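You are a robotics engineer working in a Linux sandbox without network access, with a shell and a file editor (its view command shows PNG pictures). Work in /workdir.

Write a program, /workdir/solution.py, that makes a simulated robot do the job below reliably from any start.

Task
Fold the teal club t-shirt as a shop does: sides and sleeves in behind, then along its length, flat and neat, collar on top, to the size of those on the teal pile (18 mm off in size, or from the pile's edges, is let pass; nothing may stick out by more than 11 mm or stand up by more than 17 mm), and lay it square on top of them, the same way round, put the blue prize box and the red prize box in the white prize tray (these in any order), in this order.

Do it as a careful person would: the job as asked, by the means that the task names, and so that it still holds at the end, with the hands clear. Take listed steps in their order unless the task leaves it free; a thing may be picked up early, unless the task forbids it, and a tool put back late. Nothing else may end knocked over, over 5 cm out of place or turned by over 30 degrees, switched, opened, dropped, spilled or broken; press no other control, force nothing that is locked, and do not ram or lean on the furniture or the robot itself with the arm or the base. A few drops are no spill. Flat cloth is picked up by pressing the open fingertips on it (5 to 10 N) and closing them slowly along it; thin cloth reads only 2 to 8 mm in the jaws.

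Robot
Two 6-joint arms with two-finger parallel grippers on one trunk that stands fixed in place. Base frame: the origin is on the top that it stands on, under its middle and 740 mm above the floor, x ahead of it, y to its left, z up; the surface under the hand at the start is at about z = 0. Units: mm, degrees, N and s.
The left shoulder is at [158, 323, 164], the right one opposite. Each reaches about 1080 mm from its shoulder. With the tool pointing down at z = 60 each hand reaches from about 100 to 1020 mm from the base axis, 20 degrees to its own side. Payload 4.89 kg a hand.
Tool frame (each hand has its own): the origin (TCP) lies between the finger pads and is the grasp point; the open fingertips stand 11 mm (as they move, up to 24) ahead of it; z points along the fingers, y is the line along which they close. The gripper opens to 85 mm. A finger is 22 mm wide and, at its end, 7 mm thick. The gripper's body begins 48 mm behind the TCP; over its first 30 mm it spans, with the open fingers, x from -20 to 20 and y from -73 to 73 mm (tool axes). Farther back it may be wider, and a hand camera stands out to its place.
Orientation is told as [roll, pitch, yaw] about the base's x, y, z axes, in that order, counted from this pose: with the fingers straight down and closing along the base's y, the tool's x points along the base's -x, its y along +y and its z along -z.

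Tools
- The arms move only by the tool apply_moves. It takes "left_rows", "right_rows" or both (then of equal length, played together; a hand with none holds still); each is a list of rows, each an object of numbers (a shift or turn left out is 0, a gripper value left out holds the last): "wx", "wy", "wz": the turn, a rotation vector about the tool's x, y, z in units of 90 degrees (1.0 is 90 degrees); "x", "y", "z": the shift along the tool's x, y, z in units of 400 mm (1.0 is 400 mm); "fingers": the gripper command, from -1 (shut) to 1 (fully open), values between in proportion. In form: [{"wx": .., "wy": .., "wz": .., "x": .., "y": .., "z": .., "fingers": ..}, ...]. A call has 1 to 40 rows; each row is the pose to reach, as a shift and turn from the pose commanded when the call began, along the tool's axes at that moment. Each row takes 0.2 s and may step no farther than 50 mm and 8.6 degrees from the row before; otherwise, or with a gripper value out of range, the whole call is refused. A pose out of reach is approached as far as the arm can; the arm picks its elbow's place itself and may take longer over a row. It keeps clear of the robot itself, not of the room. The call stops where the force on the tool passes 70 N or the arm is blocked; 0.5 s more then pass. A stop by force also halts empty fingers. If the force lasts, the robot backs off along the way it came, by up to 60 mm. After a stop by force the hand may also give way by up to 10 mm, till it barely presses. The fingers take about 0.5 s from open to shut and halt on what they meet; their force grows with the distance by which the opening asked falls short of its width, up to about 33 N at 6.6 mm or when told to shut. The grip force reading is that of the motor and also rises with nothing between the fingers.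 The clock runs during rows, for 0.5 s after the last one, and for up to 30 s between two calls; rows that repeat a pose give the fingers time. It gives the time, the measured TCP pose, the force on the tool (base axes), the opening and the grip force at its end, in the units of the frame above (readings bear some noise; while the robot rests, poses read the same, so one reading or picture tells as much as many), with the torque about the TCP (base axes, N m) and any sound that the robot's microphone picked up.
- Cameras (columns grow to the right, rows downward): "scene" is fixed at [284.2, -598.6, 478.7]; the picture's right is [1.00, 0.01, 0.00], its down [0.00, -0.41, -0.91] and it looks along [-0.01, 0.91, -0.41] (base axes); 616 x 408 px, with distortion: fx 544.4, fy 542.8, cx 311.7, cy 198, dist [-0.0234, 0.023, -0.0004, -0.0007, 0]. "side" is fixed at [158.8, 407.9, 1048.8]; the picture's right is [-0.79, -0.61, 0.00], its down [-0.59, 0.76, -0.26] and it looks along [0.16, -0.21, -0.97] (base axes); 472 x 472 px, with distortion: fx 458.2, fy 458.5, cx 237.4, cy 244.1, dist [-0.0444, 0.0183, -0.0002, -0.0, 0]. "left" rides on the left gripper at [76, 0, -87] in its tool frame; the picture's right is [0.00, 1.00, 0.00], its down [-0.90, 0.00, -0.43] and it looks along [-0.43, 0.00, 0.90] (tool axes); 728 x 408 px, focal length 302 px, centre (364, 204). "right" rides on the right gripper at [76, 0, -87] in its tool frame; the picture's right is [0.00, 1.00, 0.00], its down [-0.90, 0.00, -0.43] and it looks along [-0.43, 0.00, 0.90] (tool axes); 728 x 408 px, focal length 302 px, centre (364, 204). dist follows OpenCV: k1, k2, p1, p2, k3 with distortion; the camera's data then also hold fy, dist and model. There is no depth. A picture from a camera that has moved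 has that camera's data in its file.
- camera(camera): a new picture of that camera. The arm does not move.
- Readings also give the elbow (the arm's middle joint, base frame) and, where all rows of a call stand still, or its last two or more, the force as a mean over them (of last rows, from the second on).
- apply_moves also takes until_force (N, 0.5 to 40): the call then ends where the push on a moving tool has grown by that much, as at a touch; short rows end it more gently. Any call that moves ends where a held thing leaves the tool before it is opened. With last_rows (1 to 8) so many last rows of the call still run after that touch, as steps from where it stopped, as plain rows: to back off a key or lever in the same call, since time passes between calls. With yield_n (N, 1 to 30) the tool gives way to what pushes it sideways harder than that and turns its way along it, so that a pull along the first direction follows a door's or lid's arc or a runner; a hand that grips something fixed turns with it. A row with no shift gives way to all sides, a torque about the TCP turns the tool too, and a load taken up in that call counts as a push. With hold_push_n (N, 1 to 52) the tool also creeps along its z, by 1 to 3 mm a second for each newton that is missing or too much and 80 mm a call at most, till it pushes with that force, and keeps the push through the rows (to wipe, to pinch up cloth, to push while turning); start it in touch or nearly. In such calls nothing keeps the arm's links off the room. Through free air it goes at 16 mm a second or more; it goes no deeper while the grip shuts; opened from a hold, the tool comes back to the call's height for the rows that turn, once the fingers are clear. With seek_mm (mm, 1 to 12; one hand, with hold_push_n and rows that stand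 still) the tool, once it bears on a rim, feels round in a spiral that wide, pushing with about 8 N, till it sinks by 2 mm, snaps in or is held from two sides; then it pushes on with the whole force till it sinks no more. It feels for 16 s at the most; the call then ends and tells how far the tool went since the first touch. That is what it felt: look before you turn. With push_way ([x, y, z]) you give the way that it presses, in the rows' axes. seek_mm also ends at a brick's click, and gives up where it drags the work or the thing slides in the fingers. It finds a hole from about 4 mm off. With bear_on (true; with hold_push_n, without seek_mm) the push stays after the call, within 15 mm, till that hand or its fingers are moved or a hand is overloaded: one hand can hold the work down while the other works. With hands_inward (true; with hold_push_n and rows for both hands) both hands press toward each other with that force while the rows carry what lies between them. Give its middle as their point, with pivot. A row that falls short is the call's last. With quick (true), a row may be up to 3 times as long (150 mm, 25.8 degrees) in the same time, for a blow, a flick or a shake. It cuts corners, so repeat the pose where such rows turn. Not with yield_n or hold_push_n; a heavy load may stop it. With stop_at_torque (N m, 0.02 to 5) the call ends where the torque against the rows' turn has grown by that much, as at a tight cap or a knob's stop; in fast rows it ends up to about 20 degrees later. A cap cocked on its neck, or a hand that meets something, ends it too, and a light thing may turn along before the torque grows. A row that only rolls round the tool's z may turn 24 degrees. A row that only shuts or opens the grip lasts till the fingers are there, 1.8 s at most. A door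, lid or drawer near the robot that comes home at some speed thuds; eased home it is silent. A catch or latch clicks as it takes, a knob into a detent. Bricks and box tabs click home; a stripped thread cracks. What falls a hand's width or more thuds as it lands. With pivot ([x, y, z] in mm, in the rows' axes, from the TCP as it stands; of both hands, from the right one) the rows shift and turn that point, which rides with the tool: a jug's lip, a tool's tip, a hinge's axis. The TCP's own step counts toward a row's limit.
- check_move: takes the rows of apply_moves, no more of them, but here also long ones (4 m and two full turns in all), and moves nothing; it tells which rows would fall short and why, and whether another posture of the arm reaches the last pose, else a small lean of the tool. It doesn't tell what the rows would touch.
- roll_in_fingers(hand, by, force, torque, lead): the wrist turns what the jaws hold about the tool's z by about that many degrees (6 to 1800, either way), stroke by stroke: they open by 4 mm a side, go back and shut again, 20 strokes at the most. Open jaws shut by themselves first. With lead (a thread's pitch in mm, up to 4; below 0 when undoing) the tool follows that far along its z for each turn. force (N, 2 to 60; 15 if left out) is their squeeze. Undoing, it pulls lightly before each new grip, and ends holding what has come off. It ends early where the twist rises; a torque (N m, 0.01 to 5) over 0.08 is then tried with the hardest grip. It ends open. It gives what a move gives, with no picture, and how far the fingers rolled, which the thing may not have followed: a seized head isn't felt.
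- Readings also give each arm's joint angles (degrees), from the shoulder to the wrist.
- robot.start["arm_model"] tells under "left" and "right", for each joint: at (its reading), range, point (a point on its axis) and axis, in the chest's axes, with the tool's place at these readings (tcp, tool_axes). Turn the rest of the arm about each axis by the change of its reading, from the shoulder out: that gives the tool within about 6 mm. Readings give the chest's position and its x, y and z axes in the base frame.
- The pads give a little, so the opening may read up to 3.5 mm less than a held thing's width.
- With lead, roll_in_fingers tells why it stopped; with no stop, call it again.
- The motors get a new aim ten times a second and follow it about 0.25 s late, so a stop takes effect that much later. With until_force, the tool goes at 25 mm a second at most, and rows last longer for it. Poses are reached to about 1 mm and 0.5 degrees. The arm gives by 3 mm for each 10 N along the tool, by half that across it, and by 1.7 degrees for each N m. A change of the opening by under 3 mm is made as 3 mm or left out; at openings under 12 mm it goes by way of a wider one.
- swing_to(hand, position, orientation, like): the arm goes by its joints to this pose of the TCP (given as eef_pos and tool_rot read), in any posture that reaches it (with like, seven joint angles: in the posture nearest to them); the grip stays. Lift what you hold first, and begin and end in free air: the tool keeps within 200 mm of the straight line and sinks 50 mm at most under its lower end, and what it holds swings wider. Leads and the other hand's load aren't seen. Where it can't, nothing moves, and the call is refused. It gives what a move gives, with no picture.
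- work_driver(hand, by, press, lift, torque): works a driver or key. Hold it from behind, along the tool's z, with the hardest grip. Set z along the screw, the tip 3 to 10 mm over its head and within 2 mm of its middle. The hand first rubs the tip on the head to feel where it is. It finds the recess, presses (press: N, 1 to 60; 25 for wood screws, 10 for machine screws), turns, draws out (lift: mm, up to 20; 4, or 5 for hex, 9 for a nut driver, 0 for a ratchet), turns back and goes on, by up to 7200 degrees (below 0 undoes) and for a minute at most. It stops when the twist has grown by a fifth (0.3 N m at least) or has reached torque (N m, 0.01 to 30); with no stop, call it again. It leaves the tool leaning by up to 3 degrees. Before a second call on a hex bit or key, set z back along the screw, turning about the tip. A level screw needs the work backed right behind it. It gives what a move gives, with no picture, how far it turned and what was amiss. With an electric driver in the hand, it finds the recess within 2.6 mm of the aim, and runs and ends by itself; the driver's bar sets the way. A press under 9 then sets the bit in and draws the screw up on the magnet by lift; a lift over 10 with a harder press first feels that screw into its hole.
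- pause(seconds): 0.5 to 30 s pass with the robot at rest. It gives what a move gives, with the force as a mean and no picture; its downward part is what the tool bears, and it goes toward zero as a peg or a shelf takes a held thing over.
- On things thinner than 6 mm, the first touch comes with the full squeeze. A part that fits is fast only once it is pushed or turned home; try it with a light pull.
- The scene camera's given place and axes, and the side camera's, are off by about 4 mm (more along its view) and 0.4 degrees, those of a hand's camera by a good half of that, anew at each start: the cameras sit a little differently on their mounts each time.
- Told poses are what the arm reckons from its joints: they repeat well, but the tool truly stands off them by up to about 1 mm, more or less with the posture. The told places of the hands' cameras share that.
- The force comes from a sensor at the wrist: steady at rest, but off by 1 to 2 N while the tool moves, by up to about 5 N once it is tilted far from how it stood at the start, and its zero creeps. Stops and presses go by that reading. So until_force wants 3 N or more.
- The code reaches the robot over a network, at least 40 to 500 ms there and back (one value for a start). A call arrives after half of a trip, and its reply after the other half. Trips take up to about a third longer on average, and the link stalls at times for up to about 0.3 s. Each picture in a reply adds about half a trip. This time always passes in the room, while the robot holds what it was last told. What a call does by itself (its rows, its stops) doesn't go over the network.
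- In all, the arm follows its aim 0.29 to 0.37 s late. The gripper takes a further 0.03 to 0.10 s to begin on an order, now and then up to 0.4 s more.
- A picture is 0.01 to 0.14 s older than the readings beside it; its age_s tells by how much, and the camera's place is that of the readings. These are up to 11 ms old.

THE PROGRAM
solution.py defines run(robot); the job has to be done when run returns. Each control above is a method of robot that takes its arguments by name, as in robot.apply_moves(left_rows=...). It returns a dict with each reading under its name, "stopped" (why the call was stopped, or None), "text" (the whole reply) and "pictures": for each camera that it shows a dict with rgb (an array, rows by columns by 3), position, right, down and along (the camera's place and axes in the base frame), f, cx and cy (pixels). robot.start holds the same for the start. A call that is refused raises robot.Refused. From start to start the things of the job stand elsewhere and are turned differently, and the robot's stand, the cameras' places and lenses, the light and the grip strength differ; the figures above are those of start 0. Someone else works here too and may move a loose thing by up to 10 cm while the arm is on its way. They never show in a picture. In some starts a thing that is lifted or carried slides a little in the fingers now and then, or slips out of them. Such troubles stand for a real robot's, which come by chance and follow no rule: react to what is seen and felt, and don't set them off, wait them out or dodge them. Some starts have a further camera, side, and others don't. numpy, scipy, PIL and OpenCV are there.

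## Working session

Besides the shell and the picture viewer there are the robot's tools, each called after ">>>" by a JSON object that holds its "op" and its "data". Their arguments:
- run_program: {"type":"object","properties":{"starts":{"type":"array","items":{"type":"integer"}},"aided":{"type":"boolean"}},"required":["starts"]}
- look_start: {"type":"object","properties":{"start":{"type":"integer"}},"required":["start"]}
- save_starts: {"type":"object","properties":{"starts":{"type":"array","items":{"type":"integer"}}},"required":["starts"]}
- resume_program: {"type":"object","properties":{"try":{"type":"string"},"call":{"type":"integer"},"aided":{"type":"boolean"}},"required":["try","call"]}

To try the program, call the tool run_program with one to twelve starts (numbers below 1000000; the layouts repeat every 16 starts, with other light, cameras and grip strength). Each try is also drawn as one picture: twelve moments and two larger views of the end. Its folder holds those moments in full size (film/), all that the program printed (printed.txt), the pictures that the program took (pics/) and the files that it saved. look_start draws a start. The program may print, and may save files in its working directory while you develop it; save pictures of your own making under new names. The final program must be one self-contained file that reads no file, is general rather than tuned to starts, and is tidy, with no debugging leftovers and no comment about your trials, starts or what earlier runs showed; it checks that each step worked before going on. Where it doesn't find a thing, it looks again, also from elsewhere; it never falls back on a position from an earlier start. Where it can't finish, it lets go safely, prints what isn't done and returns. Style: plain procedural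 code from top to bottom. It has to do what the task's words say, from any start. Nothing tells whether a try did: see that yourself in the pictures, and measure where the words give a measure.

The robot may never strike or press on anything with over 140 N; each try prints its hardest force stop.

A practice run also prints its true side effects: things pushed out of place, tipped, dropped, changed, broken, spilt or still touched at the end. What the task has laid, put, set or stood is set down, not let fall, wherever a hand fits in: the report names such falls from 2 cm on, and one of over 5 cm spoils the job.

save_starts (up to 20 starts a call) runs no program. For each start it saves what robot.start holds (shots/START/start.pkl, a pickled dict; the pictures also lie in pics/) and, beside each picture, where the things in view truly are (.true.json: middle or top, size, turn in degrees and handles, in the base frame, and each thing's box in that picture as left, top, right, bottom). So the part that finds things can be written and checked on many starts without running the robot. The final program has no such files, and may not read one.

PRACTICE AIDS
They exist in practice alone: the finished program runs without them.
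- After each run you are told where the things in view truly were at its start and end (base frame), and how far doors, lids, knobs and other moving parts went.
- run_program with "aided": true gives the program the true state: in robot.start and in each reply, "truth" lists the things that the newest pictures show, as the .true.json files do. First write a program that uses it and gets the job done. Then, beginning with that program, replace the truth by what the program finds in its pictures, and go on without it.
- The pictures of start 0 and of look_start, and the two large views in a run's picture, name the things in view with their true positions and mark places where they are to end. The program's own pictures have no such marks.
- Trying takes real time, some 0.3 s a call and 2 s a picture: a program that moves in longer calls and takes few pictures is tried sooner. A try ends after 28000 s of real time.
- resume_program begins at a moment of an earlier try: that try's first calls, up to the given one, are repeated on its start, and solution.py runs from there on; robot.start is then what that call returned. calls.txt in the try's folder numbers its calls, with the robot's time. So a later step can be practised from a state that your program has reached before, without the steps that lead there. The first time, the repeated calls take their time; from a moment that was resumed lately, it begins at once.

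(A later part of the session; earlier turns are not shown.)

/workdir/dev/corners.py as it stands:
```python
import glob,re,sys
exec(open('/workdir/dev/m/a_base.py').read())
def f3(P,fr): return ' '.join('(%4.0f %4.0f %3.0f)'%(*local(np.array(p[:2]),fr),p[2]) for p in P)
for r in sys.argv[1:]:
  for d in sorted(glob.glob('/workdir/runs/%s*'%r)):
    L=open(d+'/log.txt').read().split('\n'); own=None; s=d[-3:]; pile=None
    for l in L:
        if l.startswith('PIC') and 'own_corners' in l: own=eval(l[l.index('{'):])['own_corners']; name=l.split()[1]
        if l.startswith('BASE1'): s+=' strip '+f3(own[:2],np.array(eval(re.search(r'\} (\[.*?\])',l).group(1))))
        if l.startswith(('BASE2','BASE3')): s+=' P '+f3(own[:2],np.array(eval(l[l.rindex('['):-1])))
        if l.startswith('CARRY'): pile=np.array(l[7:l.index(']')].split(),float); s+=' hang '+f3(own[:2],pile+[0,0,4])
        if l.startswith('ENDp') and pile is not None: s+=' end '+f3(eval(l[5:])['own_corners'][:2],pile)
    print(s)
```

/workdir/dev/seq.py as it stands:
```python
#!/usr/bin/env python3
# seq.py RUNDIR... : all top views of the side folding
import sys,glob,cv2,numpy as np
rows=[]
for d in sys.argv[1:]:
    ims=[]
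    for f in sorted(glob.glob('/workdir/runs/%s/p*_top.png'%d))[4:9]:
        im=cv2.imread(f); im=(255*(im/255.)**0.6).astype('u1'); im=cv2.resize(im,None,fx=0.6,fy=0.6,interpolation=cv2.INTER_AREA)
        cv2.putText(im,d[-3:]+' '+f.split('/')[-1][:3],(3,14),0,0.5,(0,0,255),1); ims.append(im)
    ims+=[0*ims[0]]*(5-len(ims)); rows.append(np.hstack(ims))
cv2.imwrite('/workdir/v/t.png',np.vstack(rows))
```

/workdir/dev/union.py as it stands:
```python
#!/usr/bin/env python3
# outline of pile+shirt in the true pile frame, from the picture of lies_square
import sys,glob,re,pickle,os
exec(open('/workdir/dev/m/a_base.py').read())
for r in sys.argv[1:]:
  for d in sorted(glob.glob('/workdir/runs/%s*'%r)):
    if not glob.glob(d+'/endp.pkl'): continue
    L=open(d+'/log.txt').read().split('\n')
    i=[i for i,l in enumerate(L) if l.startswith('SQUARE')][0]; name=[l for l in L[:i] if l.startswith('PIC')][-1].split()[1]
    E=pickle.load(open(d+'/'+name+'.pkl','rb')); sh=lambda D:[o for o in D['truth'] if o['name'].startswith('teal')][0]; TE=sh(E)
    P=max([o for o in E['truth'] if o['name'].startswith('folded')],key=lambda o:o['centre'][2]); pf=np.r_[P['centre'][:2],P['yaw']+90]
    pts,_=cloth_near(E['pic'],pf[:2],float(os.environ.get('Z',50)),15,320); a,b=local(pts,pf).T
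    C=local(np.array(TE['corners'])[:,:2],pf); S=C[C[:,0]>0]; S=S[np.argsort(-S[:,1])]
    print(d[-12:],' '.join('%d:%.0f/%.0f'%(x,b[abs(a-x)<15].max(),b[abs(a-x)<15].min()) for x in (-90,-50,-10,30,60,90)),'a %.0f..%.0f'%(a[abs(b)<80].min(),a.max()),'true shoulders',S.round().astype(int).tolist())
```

```bash
cd /workdir; python3 dev/st.py 035 0.62; cp v/t.png v/s.png; END=endp N="e1p" C=3 python3 dev/endv.py 035; python3 dev/union.py 035; python3 dev/skew.py 035; for d in runs/035_*; do echo ${d: -3} $(grep -h "^PACKET" $d/log.txt | awk '{print $(NF-1), $NF}' | xargs printf "%.0f/%.0f ") $(grep -h -E "^(HEMW|TIGHT0|PINCH|SQUARE)" $d/log.txt | cut -c1-26 | sed 's/PINCH/P/;s/TIGHT0/T/;s/True/+/;s/False/NO/' | grep -v -E "^T \[.*\] ([6-9]|[1-9][0-9])\.") ; done; grep -h -A12 FAIL runs/035_*/log.txt | head -40
```

```text
035_start188 top 74.0 centre [-16.  -5.] 52.0 corners [(-125, 85, 57), (-121, -108, 58), (100, -107, 45), (88, 115, 48)] own [(102, 78, 48), (105, -57, 50), (15, 46, 50), (15, -44, 59), (110, -16, 44)]
035_start189 top 76.0 centre [-6.  4.] 53.0 corners [(-114, -101, 62), (110, -101, 49), (106, 119, 43), (-112, 98, 59)] own [(114, 98, 48), (103, -50, 48), (30, 50, 48), (39, -40, 66), (117, -9, 42)]
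035_start190 top 73.0 centre [-10.   2.] 52.0 corners [(-128, 91, 52), (-117, -93, 57), (109, -96, 55), (94, 109, 54)] own [(97, 83, 52), (103, -57, 46), (42, 55, 53), (27, -44, 56), (116, 7, 43)]
035_start191 top 71.0 centre [-10.  -1.] 54.0 corners [(-117, -101, 58), (102, -104, 48), (103, 102, 55), (-118, 93, 48)] own [(112, 54, 50), (102, -35, 51), (22, 45, 52), (26, -40, 62), (113, -10, 46)]
035_start192 top 73.0 centre [-13.  -1.] 52.0 corners [(-118, -99, 57), (94, -107, 48), (110, 98, 44), (-117, 96, 56)] own [(112, 47, 51), (112, -54, 53), (24, 46, 52), (9, -46, 56), (108, -8, 49)]
035_start193 top 72.0 centre [-15.   3.] 52.0 corners [(-126, 95, 61), (-125, -96, 46), (117, -100, 40), (66, 136, 42)] own [(66, 136, 42), (87, -30, 47), (40, 49, 53), (22, -39, 64), (117, 0, 43)]
035_start194 top 74.0 centre [-11.   1.] 52.0 corners [(-120, 94, 55), (-113, -100, 53), (116, -91, 66), (97, 99, 56)] own [(91, 90, 44), (110, -42, 48), (32, 54, 58), (7, -43, 57), (116, -2, 43)]
035_start195 top 72.0 centre [-10.  -6.] 52.0 corners [(-117, 83, 55), (-121, -110, 57), (118, -102, 40), (108, 94, 50)] own [(90, 76, 45), (95, -50, 49), (13, 51, 51), (39, -54, 59), (123, -18, 41)]
035_start196 top 72.0 centre [-18.  -5.] 53.0 corners [(-121, 92, 54), (-126, -100, 55), (97, -110, 46), (93, 95, 59)] own [(104, 48, 47), (99, -74, 50), (5, 46, 51), (16, -51, 58), (105, -17, 43)]
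035_start197 top 72.0 centre [-22.  -4.] 52.0 corners [(-124, 89, 59), (-126, -111, 48), (90, -106, 49), (99, 105, 59)] own [(108, 68, 49), (106, -52, 54), (-18, 51, 52), (7, -54, 61), (100, -23, 56)]
035_start198 top 74.0 centre [-20.  -1.] 53.0 corners [(-124, 94, 54), (-125, -98, 52), (97, -96, 54), (103, 85, 51)] own [(107, 44, 52), (109, -30, 49), (6, 58, 51), (3, -41, 59), (99, -1, 56)]
035_start199 top 72.0 centre [-8. -4.] 52.0 corners [(-110, 98, 57), (-125, -95, 50), (106, -115, 46), (110, 102, 56)] own [(116, 74, 47), (100, -54, 49), (29, 43, 48), (27, -44, 58), (120, -20, 42)]
035_start188 -90:95/-115 -50:97/-117 -10:103/-119 30:106/-119 60:112/-119 90:112/-116 a -132..120 true shoulders [[88, 115], [100, -107]]
035_start189 -90:103/-103 -50:104/-102 -10:111/-101 30:115/-101 60:118/-100 90:119/-99 a -126..124 true shoulders [[106, 119], [110, -101]]
035_start190 -90:101/-98 -50:108/-99 -10:109/-101 30:111/-104 60:114/-105 90:114/-105 a -131..128 true shoulders [[94, 109], [109, -96]]
035_start191 -90:103/-108 -50:102/-107 -10:105/-109 30:107/-107 60:107/-109 90:104/-109 a -125..130 true shoulders [[103, 102], [102, -104]]
035_start192 -90:104/-107 -50:104/-109 -10:105/-111 30:105/-112 60:106/-112 90:106/-109 a -128..125 true shoulders [[110, 98], [94, -107]]
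035_start193 -90:102/-107 -50:107/-109 -10:115/-108 30:129/-107 60:134/-106 90:110/-104 a -131..129 true shoulders [[66, 136], [117, -100]]
035_start194 -90:100/-106 -50:103/-106 -10:105/-106 30:104/-106 60:111/-103 90:105/-102 a -127..128 true shoulders [[97, 99], [116, -91]]
035_start195 -90:90/-113 -50:95/-113 -10:99/-114 30:98/-112 60:109/-110 90:101/-108 a -125..130 true shoulders [[108, 94], [118, -102]]
035_start196 -90:93/-113 -50:96/-113 -10:97/-112 30:99/-111 60:98/-110 90:97/-110 a -130..116 true shoulders [[93, 95], [97, -110]]
035_start197 -90:95/-110 -50:99/-113 -10:101/-114 30:105/-113 60:105/-111 90:105/-108 a -134..116 true shoulders [[99, 105], [90, -106]]
035_start198 -90:93/-108 -50:97/-109 -10:104/-109 30:110/-107 60:110/-106 90:101/-103 a -130..121 true shoulders [[103, 85], [97, -96]]
035_start199 -90:103/-107 -50:102/-112 -10:103/-116 30:107/-114 60:107/-116 90:108/-115 a -125..132 true shoulders [[110, 102], [106, -115]]
035_start188 fold slope   0.3 neck in packet    4 shoulders mid    0 w 206 | hang neck-hands  -36 | end neck  -16 fold  -11 shoulders    4 w 222 fold slope -1.3 | neck-fold+packet   -0 SCOOP [7.2 8.4]
035_start189 fold slope  -1.8 neck in packet    5 shoulders mid   -1 w 200 | hang neck-hands  -78 | end neck   -9 fold   -1 shoulders    9 w 220 fold slope  0.3 | neck-fold+packet   -2 SCOOP [6.4 6.7]
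035_start190 fold slope  -0.4 neck in packet    3 shoulders mid   -2 w 200 | hang neck-hands  -76 | end neck    7 fold   -1 shoulders    7 w 206 fold slope -3.6 | neck-fold+packet   11 SCOOP [6.4 6. ]
035_start191 fold slope  -2.3 neck in packet    9 shoulders mid    4 w 198 | hang neck-hands  -73 | end neck  -10 fold   -4 shoulders   -1 w 206 fold slope -0.3 | neck-fold+packet    3 SCOOP [7.3 8. ]
035_start192 fold slope  -2.0 neck in packet    3 shoulders mid   -0 w 206 | hang neck-hands -100 | end neck   -8 fold   -2 shoulders   -5 w 205 fold slope  0.2 | neck-fold+packet   -4 SCOOP [7.3 7.3]
035_start193 fold slope   1.3 neck in packet   -1 shoulders mid   -6 w 198 | hang neck-hands  -48 | end neck   -0 fold   -0 shoulders   18 w 236 fold slope -0.3 | neck-fold+packet   -0 SCOOP [6.9 6.9]
035_start194 fold slope   1.1 neck in packet    3 shoulders mid   -6 w 186 | hang neck-hands  -80 | end neck   -2 fold   -3 shoulders    4 w 190 fold slope -2.3 | neck-fold+packet    4 SCOOP [6.8 6.5]
035_start195 fold slope   0.4 neck in packet    5 shoulders mid   -4 w 197 | hang neck-hands  -67 | end neck  -18 fold  -14 shoulders   -4 w 196 fold slope  1.2 | neck-fold+packet    0 SCOOP [6.8 6.8]
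035_start196 fold slope  -0.6 neck in packet    4 shoulders mid   -1 w 210 | hang neck-hands  -48 | end neck  -17 fold   -4 shoulders   -7 w 205 fold slope  1.3 | neck-fold+packet   -9 SCOOP [7.6 7.1]
035_start197 fold slope  -0.5 neck in packet    8 shoulders mid   -1 w 198 | hang neck-hands  -71 | end neck  -23 fold  -11 shoulders   -0 w 211 fold slope  0.6 | neck-fold+packet   -4 SCOOP [7.2 7.2]
035_start198 fold slope  -1.5 neck in packet    5 shoulders mid   -2 w 198 | hang neck-hands  -66 | end neck   -1 fold   -2 shoulders   -6 w 181 fold slope  0.3 | neck-fold+packet    6 SCOOP [8.4 7.9]
035_start199 fold slope  -0.7 neck in packet    3 shoulders mid   -4 w 201 | hang neck-hands  -61 | end neck  -20 fold    2 shoulders   -6 w 217 fold slope  4.5 | neck-fold+packet  -19 SCOOP [6.5 7.3]
188 217/203 226/204 P 24 + [2.7] 6.8 P 24 + [4.5] 9.2 P 24 + [2.4] 35.8 HEMW 185.19616271377495 P 24 + [3.6] 35.9 SQUARE +
189 220/203 233/203 T [4.5] 5.7 P 24 + [3.1] 28.2 T [4.8] 5.2 P 24 + [3.6] 27.6 T [3.9] 5.9 P 24 + [3.1] 23.6 HEMW 192.10788513463098 P 24 + [5.3] 7.0 SQUARE +
190 233/198 243/202 T [2.4] 3.0 P 24 + [1.6] 23.5 P 24 NO [23.6] 0.0 T [3.6] 4.5 P 22 + [2.8] 24.1 P 24 + [2.8] 17.9 HEMW 198.8187495594064 P 24 + [4.] 24.1 SQUARE +
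191 216/200 232/201 T [3.1] 3.8 P 24 + [3.1] 4.5 T [4.5] 4.2 P 24 + [3.5] 15.3 T [4.5] 2.7 P 24 + [2.1] 10.8 HEMW 204.00863034022638 P 24 + [3.8] 22.8 SQUARE +
192 213/207 225/208 P 24 + [2.3] 28.0 T [4.7] 4.1 P 24 + [3.9] 28.2 P 24 + [2.9] 28.1 HEMW 198.1914518965798 T [4.7] 3.9 P 24 + [3.9] 27.6 SQUARE +
193 236/202 253/206 P 24 NO [23.9] 0.0 T [3.2] 4.1 P 22 + [2.4] 23.1 P 24 + [4.1] 26.2 T [3.2] 3.8 P 24 + [2.] 25.9 HEMW 202.99876127950517 P 24 + [4.1] 25.7 SQUARE NO
194 225/197 239/200 T [2.3] 4.7 P 24 + [2.] 26.8 P 24 + [3.6] 34.6 P 24 + [3.6] 6.7 HEMW 202.087472905692 P 24 + [4.] 6.1 SQUARE +
195 226/196 239/199 P 24 + [3.7] 7.7 P 24 NO [23.9] 0.0 P 22 + [3.7] 8.2 P 24 + [1.9] 42.7 HEMW 196.07403639884586 P 24 NO [23.9] 0.1 P 22 NO [22.3] 0.1 P 26 + [4.] 8.0 SQUARE +
196 224/206 229/208 T [3.2] 4.3 P 24 + [2.8] 20.3 P 24 + [4.8] 9.0 T [3.2] 4.2 P 24 + [2.1] 32.3 HEMW 195.28901886448443 P 24 + [5.3] 6.7 SQUARE +
197 215/202 224/204 T [3.1] 4.2 P 24 + [1.9] 31.5 P 24 + [3.6] 31.7 T [2.9] 5.8 P 24 + [1.7] 22.1 HEMW 208.53933204993157 P 24 + [4.1] 29.5 SQUARE NO
198 210/196 221/197 P 24 + [2.4] 6.4 P 24 + [3.6] 39.5 P 24 + [2.4] 39.5 HEMW 198.07457502929242 P 24 + [3.6] 39.8 SQUARE +
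199 228/203 239/206 P 24 + [2.4] 28.1 P 24 + [4.9] 6.3 T [4.1] 4.1 P 24 + [3.2] 19.8 HEMW 194.89309981154486 P 24 + [4.9] 8.2 SQUARE +
```

View /workdir/v/t.png

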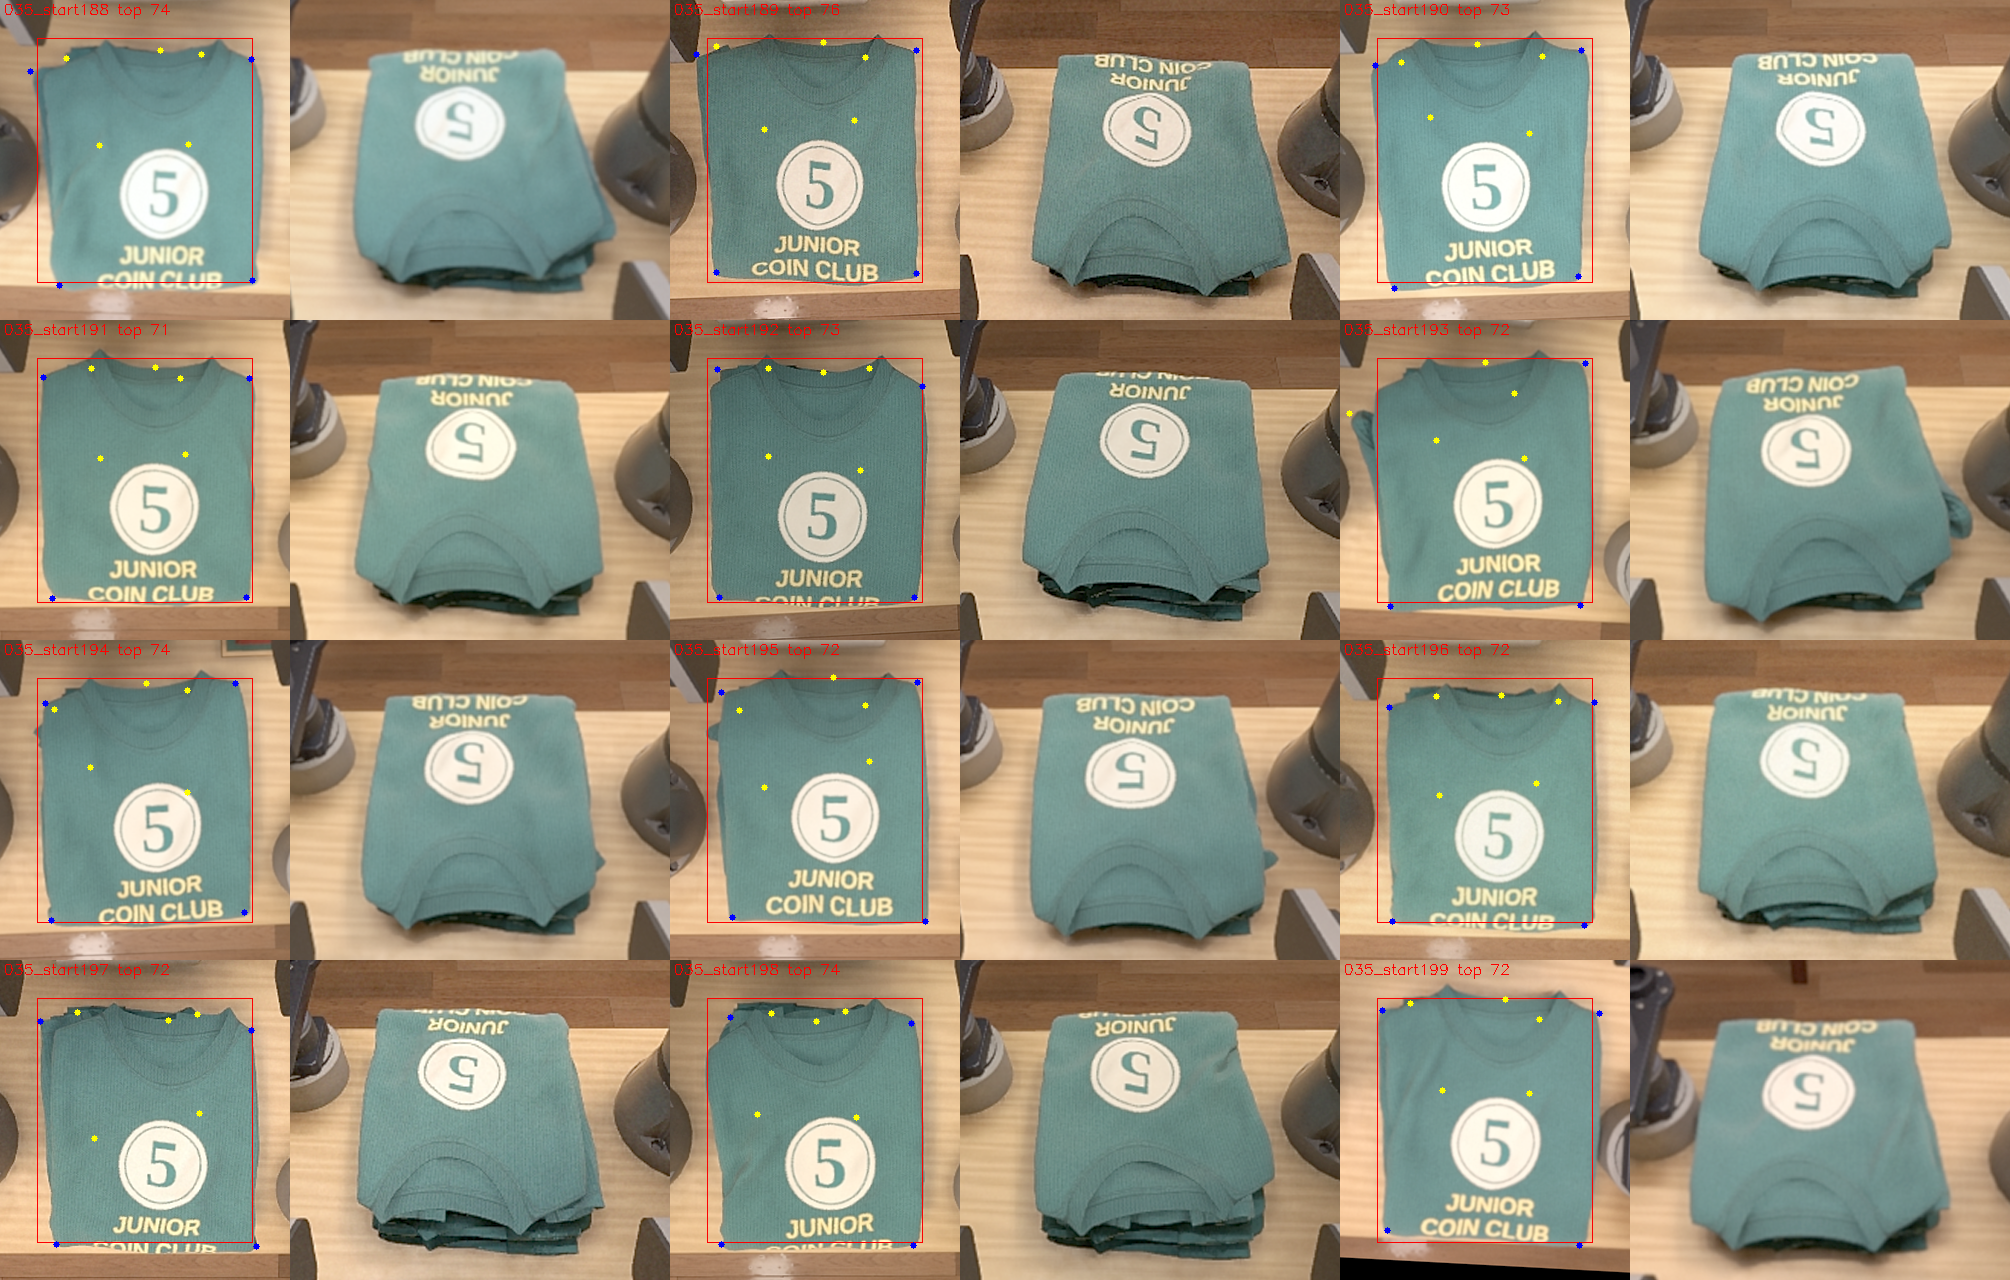

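View /workdir/v/s.png

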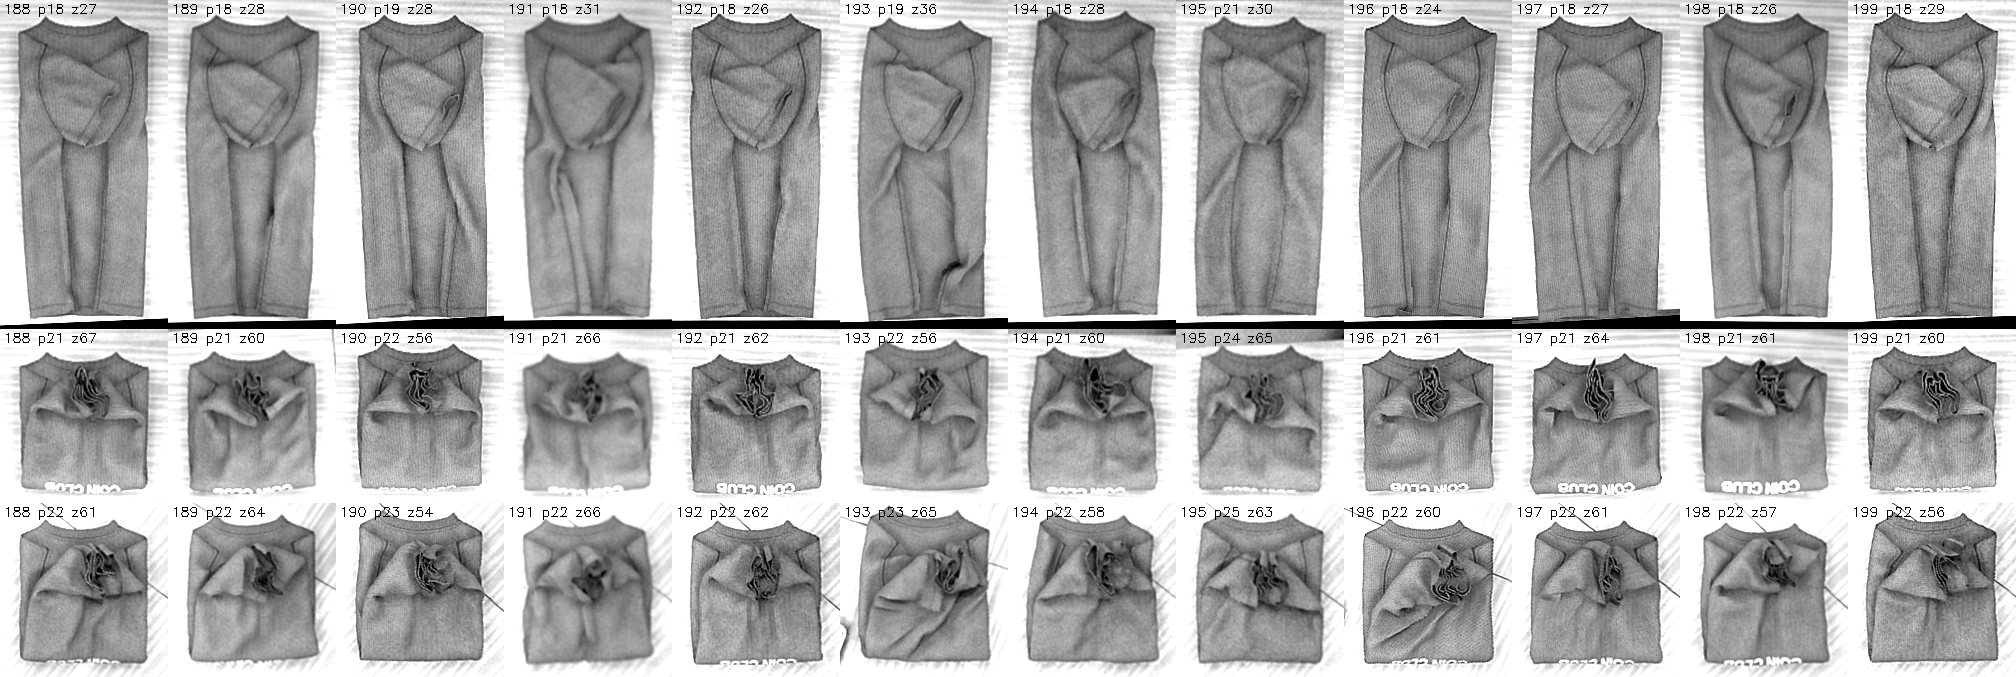

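```bash
cd /workdir; python3 dev/seq.py 035_start193 035_start190 035_start191; sed -n '/^MOUNT/,/^STRIP/p' runs/035_start193/log.txt | cut -c1-210 | head -32; python3 dev/seam.py 035 | grep " R "; python3 dev/corners.py 035
```

```text
MOUNT {'left': array([2.4619124 , 0.47826293]), 'right': array([ 0.41606875, -1.08247464])} FRAME [172.62452491 643.68904458  -0.98750187] 15:180/-180 60:180/-181 120:180/-181 180:180/-181 240:180/-180 300:236/
[26] t=53.5 real=81 l q=[352.7, 583.1, 252.5, 146.0, -1.4, 0.0] F=[-0.4, 0.2, 0.6] w=23.9 g=0.0 
[27] t=55.2 real=85 l q=[339.9, 570.2, 199.7, 178.2, -0.3, 0.3] F=[-0.2, -0.6, 0.6] w=23.9 g=0.0 
[32] t=59.3 real=103 l q=[197.7, 473.3, 33.2, 177.7, -31.7, 0.5] F=[-0.3, 0.6, 1.3] w=23.9 g=0.0 
[33] t=71.8 real=321 l q=[198.1, 473.7, 27.9, 177.7, -31.8, 0.8] F=[-0.2, 2.5, 8.0] w=1.3 g=2.1 
[34] t=73.9 real=363 l q=[198.2, 473.7, 28.4, 177.7, -31.8, 0.7] F=[-0.1, 0.6, 2.2] w=23.9 g=0.1 
[35] t=75.7 real=380 l q=[196.9, 472.9, 100.6, 177.7, -31.7, 0.8] F=[0.0, 0.4, 0.7] w=23.9 g=0.0 
PINCH 24 False [23.9] 0.0
[36] t=80.2 real=385 l q=[371.1, 607.5, 418.3, 32.5, -13.6, 0.1] F=[-0.3, 0.4, 0.7] w=85.3 g=0.2 
[37] t=82.3 real=389 l q=[408.4, 636.1, 490.4, -0.0, -9.6, 0.2] F=[-0.2, -0.2, -0.2] w=85.3 g=0.1 
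PIC p10_overview [38] {'centre': [428.0, 637.0, 2.0], 'top_z': 7.0, 'own_corners': [[171.0, 457.0, 2.0], [169.0, 819.0, 2.0], [556.0, 911.0, 2.0], [553.0, 363.0, 2.0]]}
SHAPE [ 1.715e+02  6.367e+02 -1.000e-01] 15:179/-178 60:180/-177 120:180/-178 180:180/-178 240:180/-178 300:236/-234 360:273/-273 420:201/-210 450:156/-158 a -3..492
[39] t=87.3 real=396 l q=[352.8, 581.0, 252.7, 147.7, -1.7, -0.0] F=[-0.1, -0.4, 0.1] w=22.4 g=0.0 
[40] t=89.0 real=399 l q=[339.7, 570.2, 199.8, 179.9, -0.2, -0.3] F=[0.0, 0.0, 0.5] w=22.4 g=0.0 
[44] t=92.0 real=411 l q=[197.0, 469.2, 32.8, 180.0, -24.9, 0.3] F=[0.0, 0.2, 1.6] w=22.4 g=0.1 
[45] t=104.5 real=607 l q=[198.0, 470.0, 28.0, 180.1, -24.8, 0.4] F=[1.5, 1.0, 8.1] w=3.2 g=4.1 
TIGHT0 [3.2] 4.1
[46] t=106.4 real=637 l q=[198.0, 470.1, 28.0, 180.1, -24.9, 0.2] F=[0.2, 0.2, 8.3] w=2.4 g=23.1 
PINCH 22 True [2.4] 23.1
[47] t=109.3 real=693 l q=[194.1, 593.1, 33.7, 180.0, -25.0, 0.1] F=[-0.4, -0.2, 2.7] w=2.4 g=23.0 
PIC p11_<lambda> [48] {'centre': [416.0, 643.0, 4.0], 'top_z': 32.0, 'own_corners': [[175.0, 589.0, 10.0], [166.0, 814.0, 2.0], [556.0, 906.0, 2.0], [498.0, 374.0, 2.0]]}
[49] t=111.4 real=736 l q=[194.2, 593.0, 33.8, 180.0, -25.0, 0.1] F=[0.0, 0.0, 1.2] w=20.4 g=0.1 
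[50] t=113.1 real=761 l q=[194.2, 607.8, 108.2, 180.0, -24.9, 0.1] F=[-0.2, 0.1, 0.4] w=20.4 g=0.1 
[51] t=117.8 real=766 l q=[372.0, 630.8, 423.6, 31.2, -12.1, 0.1] F=[-0.8, 0.6, 0.1] w=85.3 g=0.1 
[52] t=119.8 real=769 l q=[408.4, 636.4, 489.5, 0.3, -9.8, 0.1] F=[-0.3, 0.3, 0.5] w=85.3 g=0.1 
PIC p12_overview [53] {'centre': [417.0, 643.0, 4.0], 'top_z': 33.0, 'own_corners': [[181.0, 610.0, 12.0], [166.0, 814.0, 2.0], [556.0, 906.0, 2.0], [498.0, 374.0, 2.0]]}
SHAPE [1.701e+02 6.321e+02 1.000e-01] 15:179/-97 60:180/-97 120:180/-110 180:181/-128 240:180/-190 300:234/-250 360:270/-225 420:205/-156 450:145/-108 a -4..484
[54] t=123.8 real=778 l q=[474.6, 397.1, 32.2, -44.2, 0.1, -0.3] F=[-0.3, 0.0, 0.4] w=23.9 g=0.0 
[55] t=127.3 real=858 l q=[475.6, 397.5, 26.1, -44.2, 0.3, 0.1] F=[1.5, 0.8, 7.5] w=4.1 g=26.2 
TIGHT0 [4.1] 26.2
PINCH 24 True [4.1] 26.2
[56] t=131.8 real=1091 l q=[511.4, 667.7, 24.7, 30.2, 22.5, -39.2] F=[-2.3, -1.3, 0.6] w=3.6 g=25.9 
035_start188 R try1 w24 a 17 in 12.0 (end 18 13.8 z 6.1) cz 2 yaw 0 tilt 25 F [0.1, 0.3, 7.9] -> 2.7 g 7 OK
035_start189 R try1 w24 a 17 in 14.4 (end 17 14.3 z 5.5) cz 2 yaw -1 tilt 25 F [0.9, 0.5, 8.2] -> 3.1 g 28 OK
035_start190 R try1 w24 a 16 in 17.0 (end 16 17.3 z 7.6) cz 2 yaw -0 tilt 32 F [-0.7, -1.3, 6.4] -> 1.6 g 24 OK
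035_start191 R try1 w24 a 20 in 12.1 (end 20 11.7 z 6.8) cz 2 yaw -1 tilt 25 F [-0.1, -2.6, 10.4] -> 3.1 g 4 OK
035_start192 R try1 w24 a 16 in 11.9 (end 17 12.2 z 5.9) cz 2 yaw 0 tilt 25 F [0.6, 0.3, 6.3] -> 2.3 g 28 OK
035_start193 R try1 w24 a 18 in 11.8 (end 18 12.3 z 7.5) cz 2 yaw -1 tilt 32 F [-0.2, 2.5, 8.0] -> 1.3 g 2 
035_start194 R try1 w24 a 18 in 13.2 (end 18 12.9 z 4.6) cz 2 yaw 0 tilt 15 F [0.4, -0.6, 8.1] -> 2.0 g 27 OK
035_start195 R try1 w24 a 22 in 17.8 (end 22 19.0 z 4.6) cz 2 yaw 0 tilt 15 F [0.9, 0.2, 8.0] -> 3.7 g 8 OK
035_start196 R try1 w24 a 18 in 14.4 (end 18 14.8 z 5.9) cz 2 yaw -1 tilt 25 F [0.0, -0.9, 8.5] -> 2.8 g 20 OK
035_start197 R try1 w24 a 18 in 13.1 (end 18 13.0 z 7.5) cz 2 yaw 0 tilt 32 F [1.2, -1.8, 7.5] -> 1.9 g 32 OK
035_start198 R try1 w24 a 17 in 9.3 (end 19 10.5 z 6.2) cz 2 yaw -1 tilt 25 F [2.0, 0.7, 6.8] -> 2.4 g 6 OK
035_start199 R try1 w24 a 30 in 11.5 (end 32 12.5 z 7.8) cz 2 yaw -0 tilt 32 F [0.1, 1.5, 10.1] -> 2.4 g 28 OK
035_start193 R try2 w22 a 17 in 13.2 (end 17 13.2 z 6.2) cz 2 yaw 0 tilt 25 F [0.2, 0.2, 8.3] -> 2.4 g 23 OK
188 strip (  10  -19  11) (   9   16  16) P ( 152  -14  64) ( 170   15  54) P ( 179  -36  57) ( 177    3  51) hang ( 333   56  92) ( 335  -60  90) end ( 218   80  48) ( 220  -55  50)
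189 strip (  13  -14  14) (   7   19  17) P ( 158  -13  58) ( 151   22  60) P ( 180  -16  57) ( 157    1  64) hang ( 325   65  84) ( 327  -56  94) end ( 227   97  48) ( 216  -51  48)
190 strip (   5  -48  24) (  10    3  14) P ( 153  -14  41) ( 183   14  51) P ( 155  -14  42) ( 184    9  48) hang ( 335   58  96) ( 330  -56  89) end ( 215   84  52) ( 221  -57  46)
191 strip (  10  -31  16) (   9   19  20) P ( 142  -18  54) ( 147   14  59) P ( 152  -19  47) ( 160   13  60) hang ( 331   42  91) ( 334  -43  93) end ( 223   56  50) ( 214  -33  51)
192 strip (  12  -17  13) (  12   13  14) P ( 158  -12  62) ( 167   12  61) P ( 171  -13  61) ( 176   10  60) hang ( 329   34  88) ( 332  -49  84) end ( 226   50  51) ( 228  -51  53)
193 strip (  12  -23  10) (   8   17  15) P ( 168  -18  49) ( 171    7  48) P ( 185  -52  38) ( 164  -13  46) hang ( 338   70 105) ( 341  -36 105) end ( 178  138  42) ( 200  -28  47)
194 strip (  13  -39  13) (  13   -4  16) P ( 159  -16  53) ( 182   14  54) P ( 192  -43  39) ( 189    9  52) hang ( 336   66  98) ( 331  -53  84) end ( 205   91  44) ( 224  -41  48)
195 strip (  10  -16  14) (   5   36  18) P ( 151  -14  62) ( 147   15  49) P ( 162  -12  63) ( 152   25  48) hang ( 326   59 104) ( 332  -56 108) end ( 200   77  45) ( 205  -49  49)
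196 strip (  11  -16  10) (  10   39  14) P ( 169  -16  58) ( 157   12  54) P ( 177  -34  56) ( 151   -9  57) hang ( 339   41  92) ( 333  -59  91) end ( 216   50  47) ( 211  -72  50)
197 strip (   3  -32  12) (   2   17  14) P ( 155  -13  53) ( 163   12  61) P ( 166  -22  50) ( 173    3  59) hang ( 342   53  89) ( 339  -51  83) end ( 221   71  49) ( 218  -49  54)
198 strip (   8  -33  12) (  11   -4  14) P ( 165  -29  54) ( 177    4  61) P ( 178  -33  53) ( 192    2  57) hang ( 337   29  89) ( 340  -39  87) end ( 221   47  52) ( 223  -27  49)
199 strip (  10  -22  11) (   9   16  17) P ( 164  -15  60) ( 164   12  55) P ( 193  -43  47) ( 175    6  54) hang ( 336   58  89) ( 346  -50  99) end ( 226   75  47) ( 210  -54  49)
```

View /workdir/v/t.png

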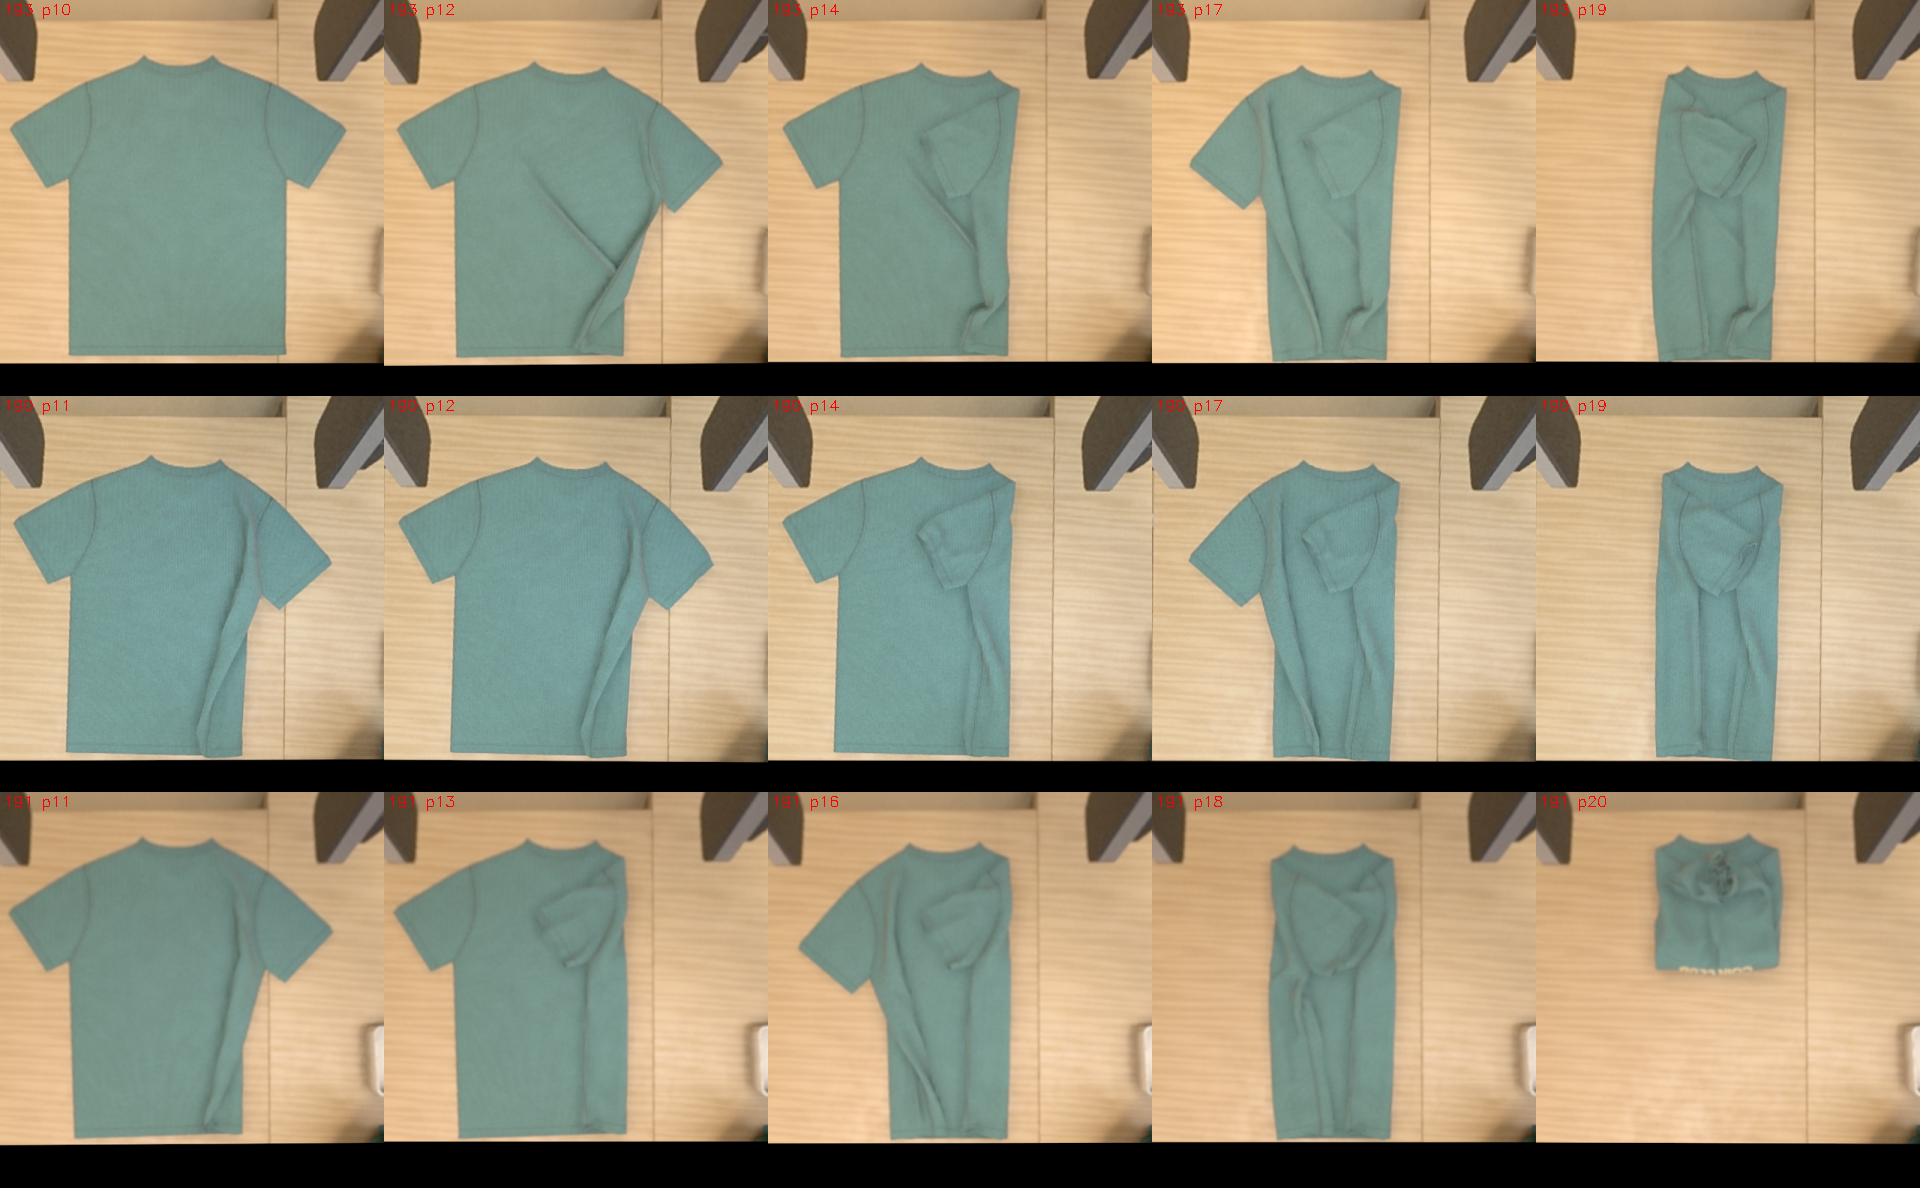

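```bash
cd /workdir; ls; ls dev dev/m; wc dev/m/*.py; cat dev/mk2.sh; cat dev/m/x4.py
```

```text
dev
pics
runs
shots
solution.py
start0
v
dev:
act.py
act2.py
act3.py
act4.py
act5.py
caps.py
corners.py
e1.py
e10.py
e11.py
e12.py
e2.py
e3.py
e4.py
e5.py
e6.py
e7.py
e8.py
e9.py
endv.py
film.py
g1.py
g2.py
g2b.py
g2c.py
g3.py
grips.py
h1.py
hang.py
held.py
heldm.py
holds.py
kin.py
lay.py
lay2.py
lay3.py
lay4.py
lib.py
m
m1.py
m2.py
mk.sh
mk2.sh
mock.py
ov.py
p1.py
p2.py
p3.py
p4.py
p5.py
p6.py
p7.py
p8.py
pin.py
seam.py
seq.py
skew.py
st.py
t1.py
t2.py
t3.py
t4.py
t5.py
things.py
tile.py
tops.py
trk.py
union.py
vis.py
wv.py

dev/m:
a_base.py
a_base_031.txt
b_steps.py
b_steps_020.txt
b_steps_031.txt
b_steps_033.txt
r1.py
x1.py
x2.py
x3.py
x4.py
x5.py
z_dev.py
  318  1864 13952 dev/m/a_base.py
  504  3121 23487 dev/m/b_steps.py
   50   441  3540 dev/m/r1.py
   40   203  2283 dev/m/x1.py
   42   226  2570 dev/m/x2.py
   54   354  3560 dev/m/x3.py
    6    22   145 dev/m/x4.py
   25   183  1502 dev/m/x5.py
   91   640  5944 dev/m/z_dev.py
 1130  7054 56983 total
#!/bin/bash
cd /workdir/dev/m; cat a_base.py b_steps.py z_dev.py "$@" > /workdir/solution.py; python3 -m py_compile /workdir/solution.py && rm -rf /workdir/__pycache__
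_run = run
def run(robot):
    k = startno() % 16
    if k % 2: SLEEVE_LEADS[1] = (-10, 14, 16)
    log('VARIANT', SLEEVE_LEADS)
    _run(robot)
```

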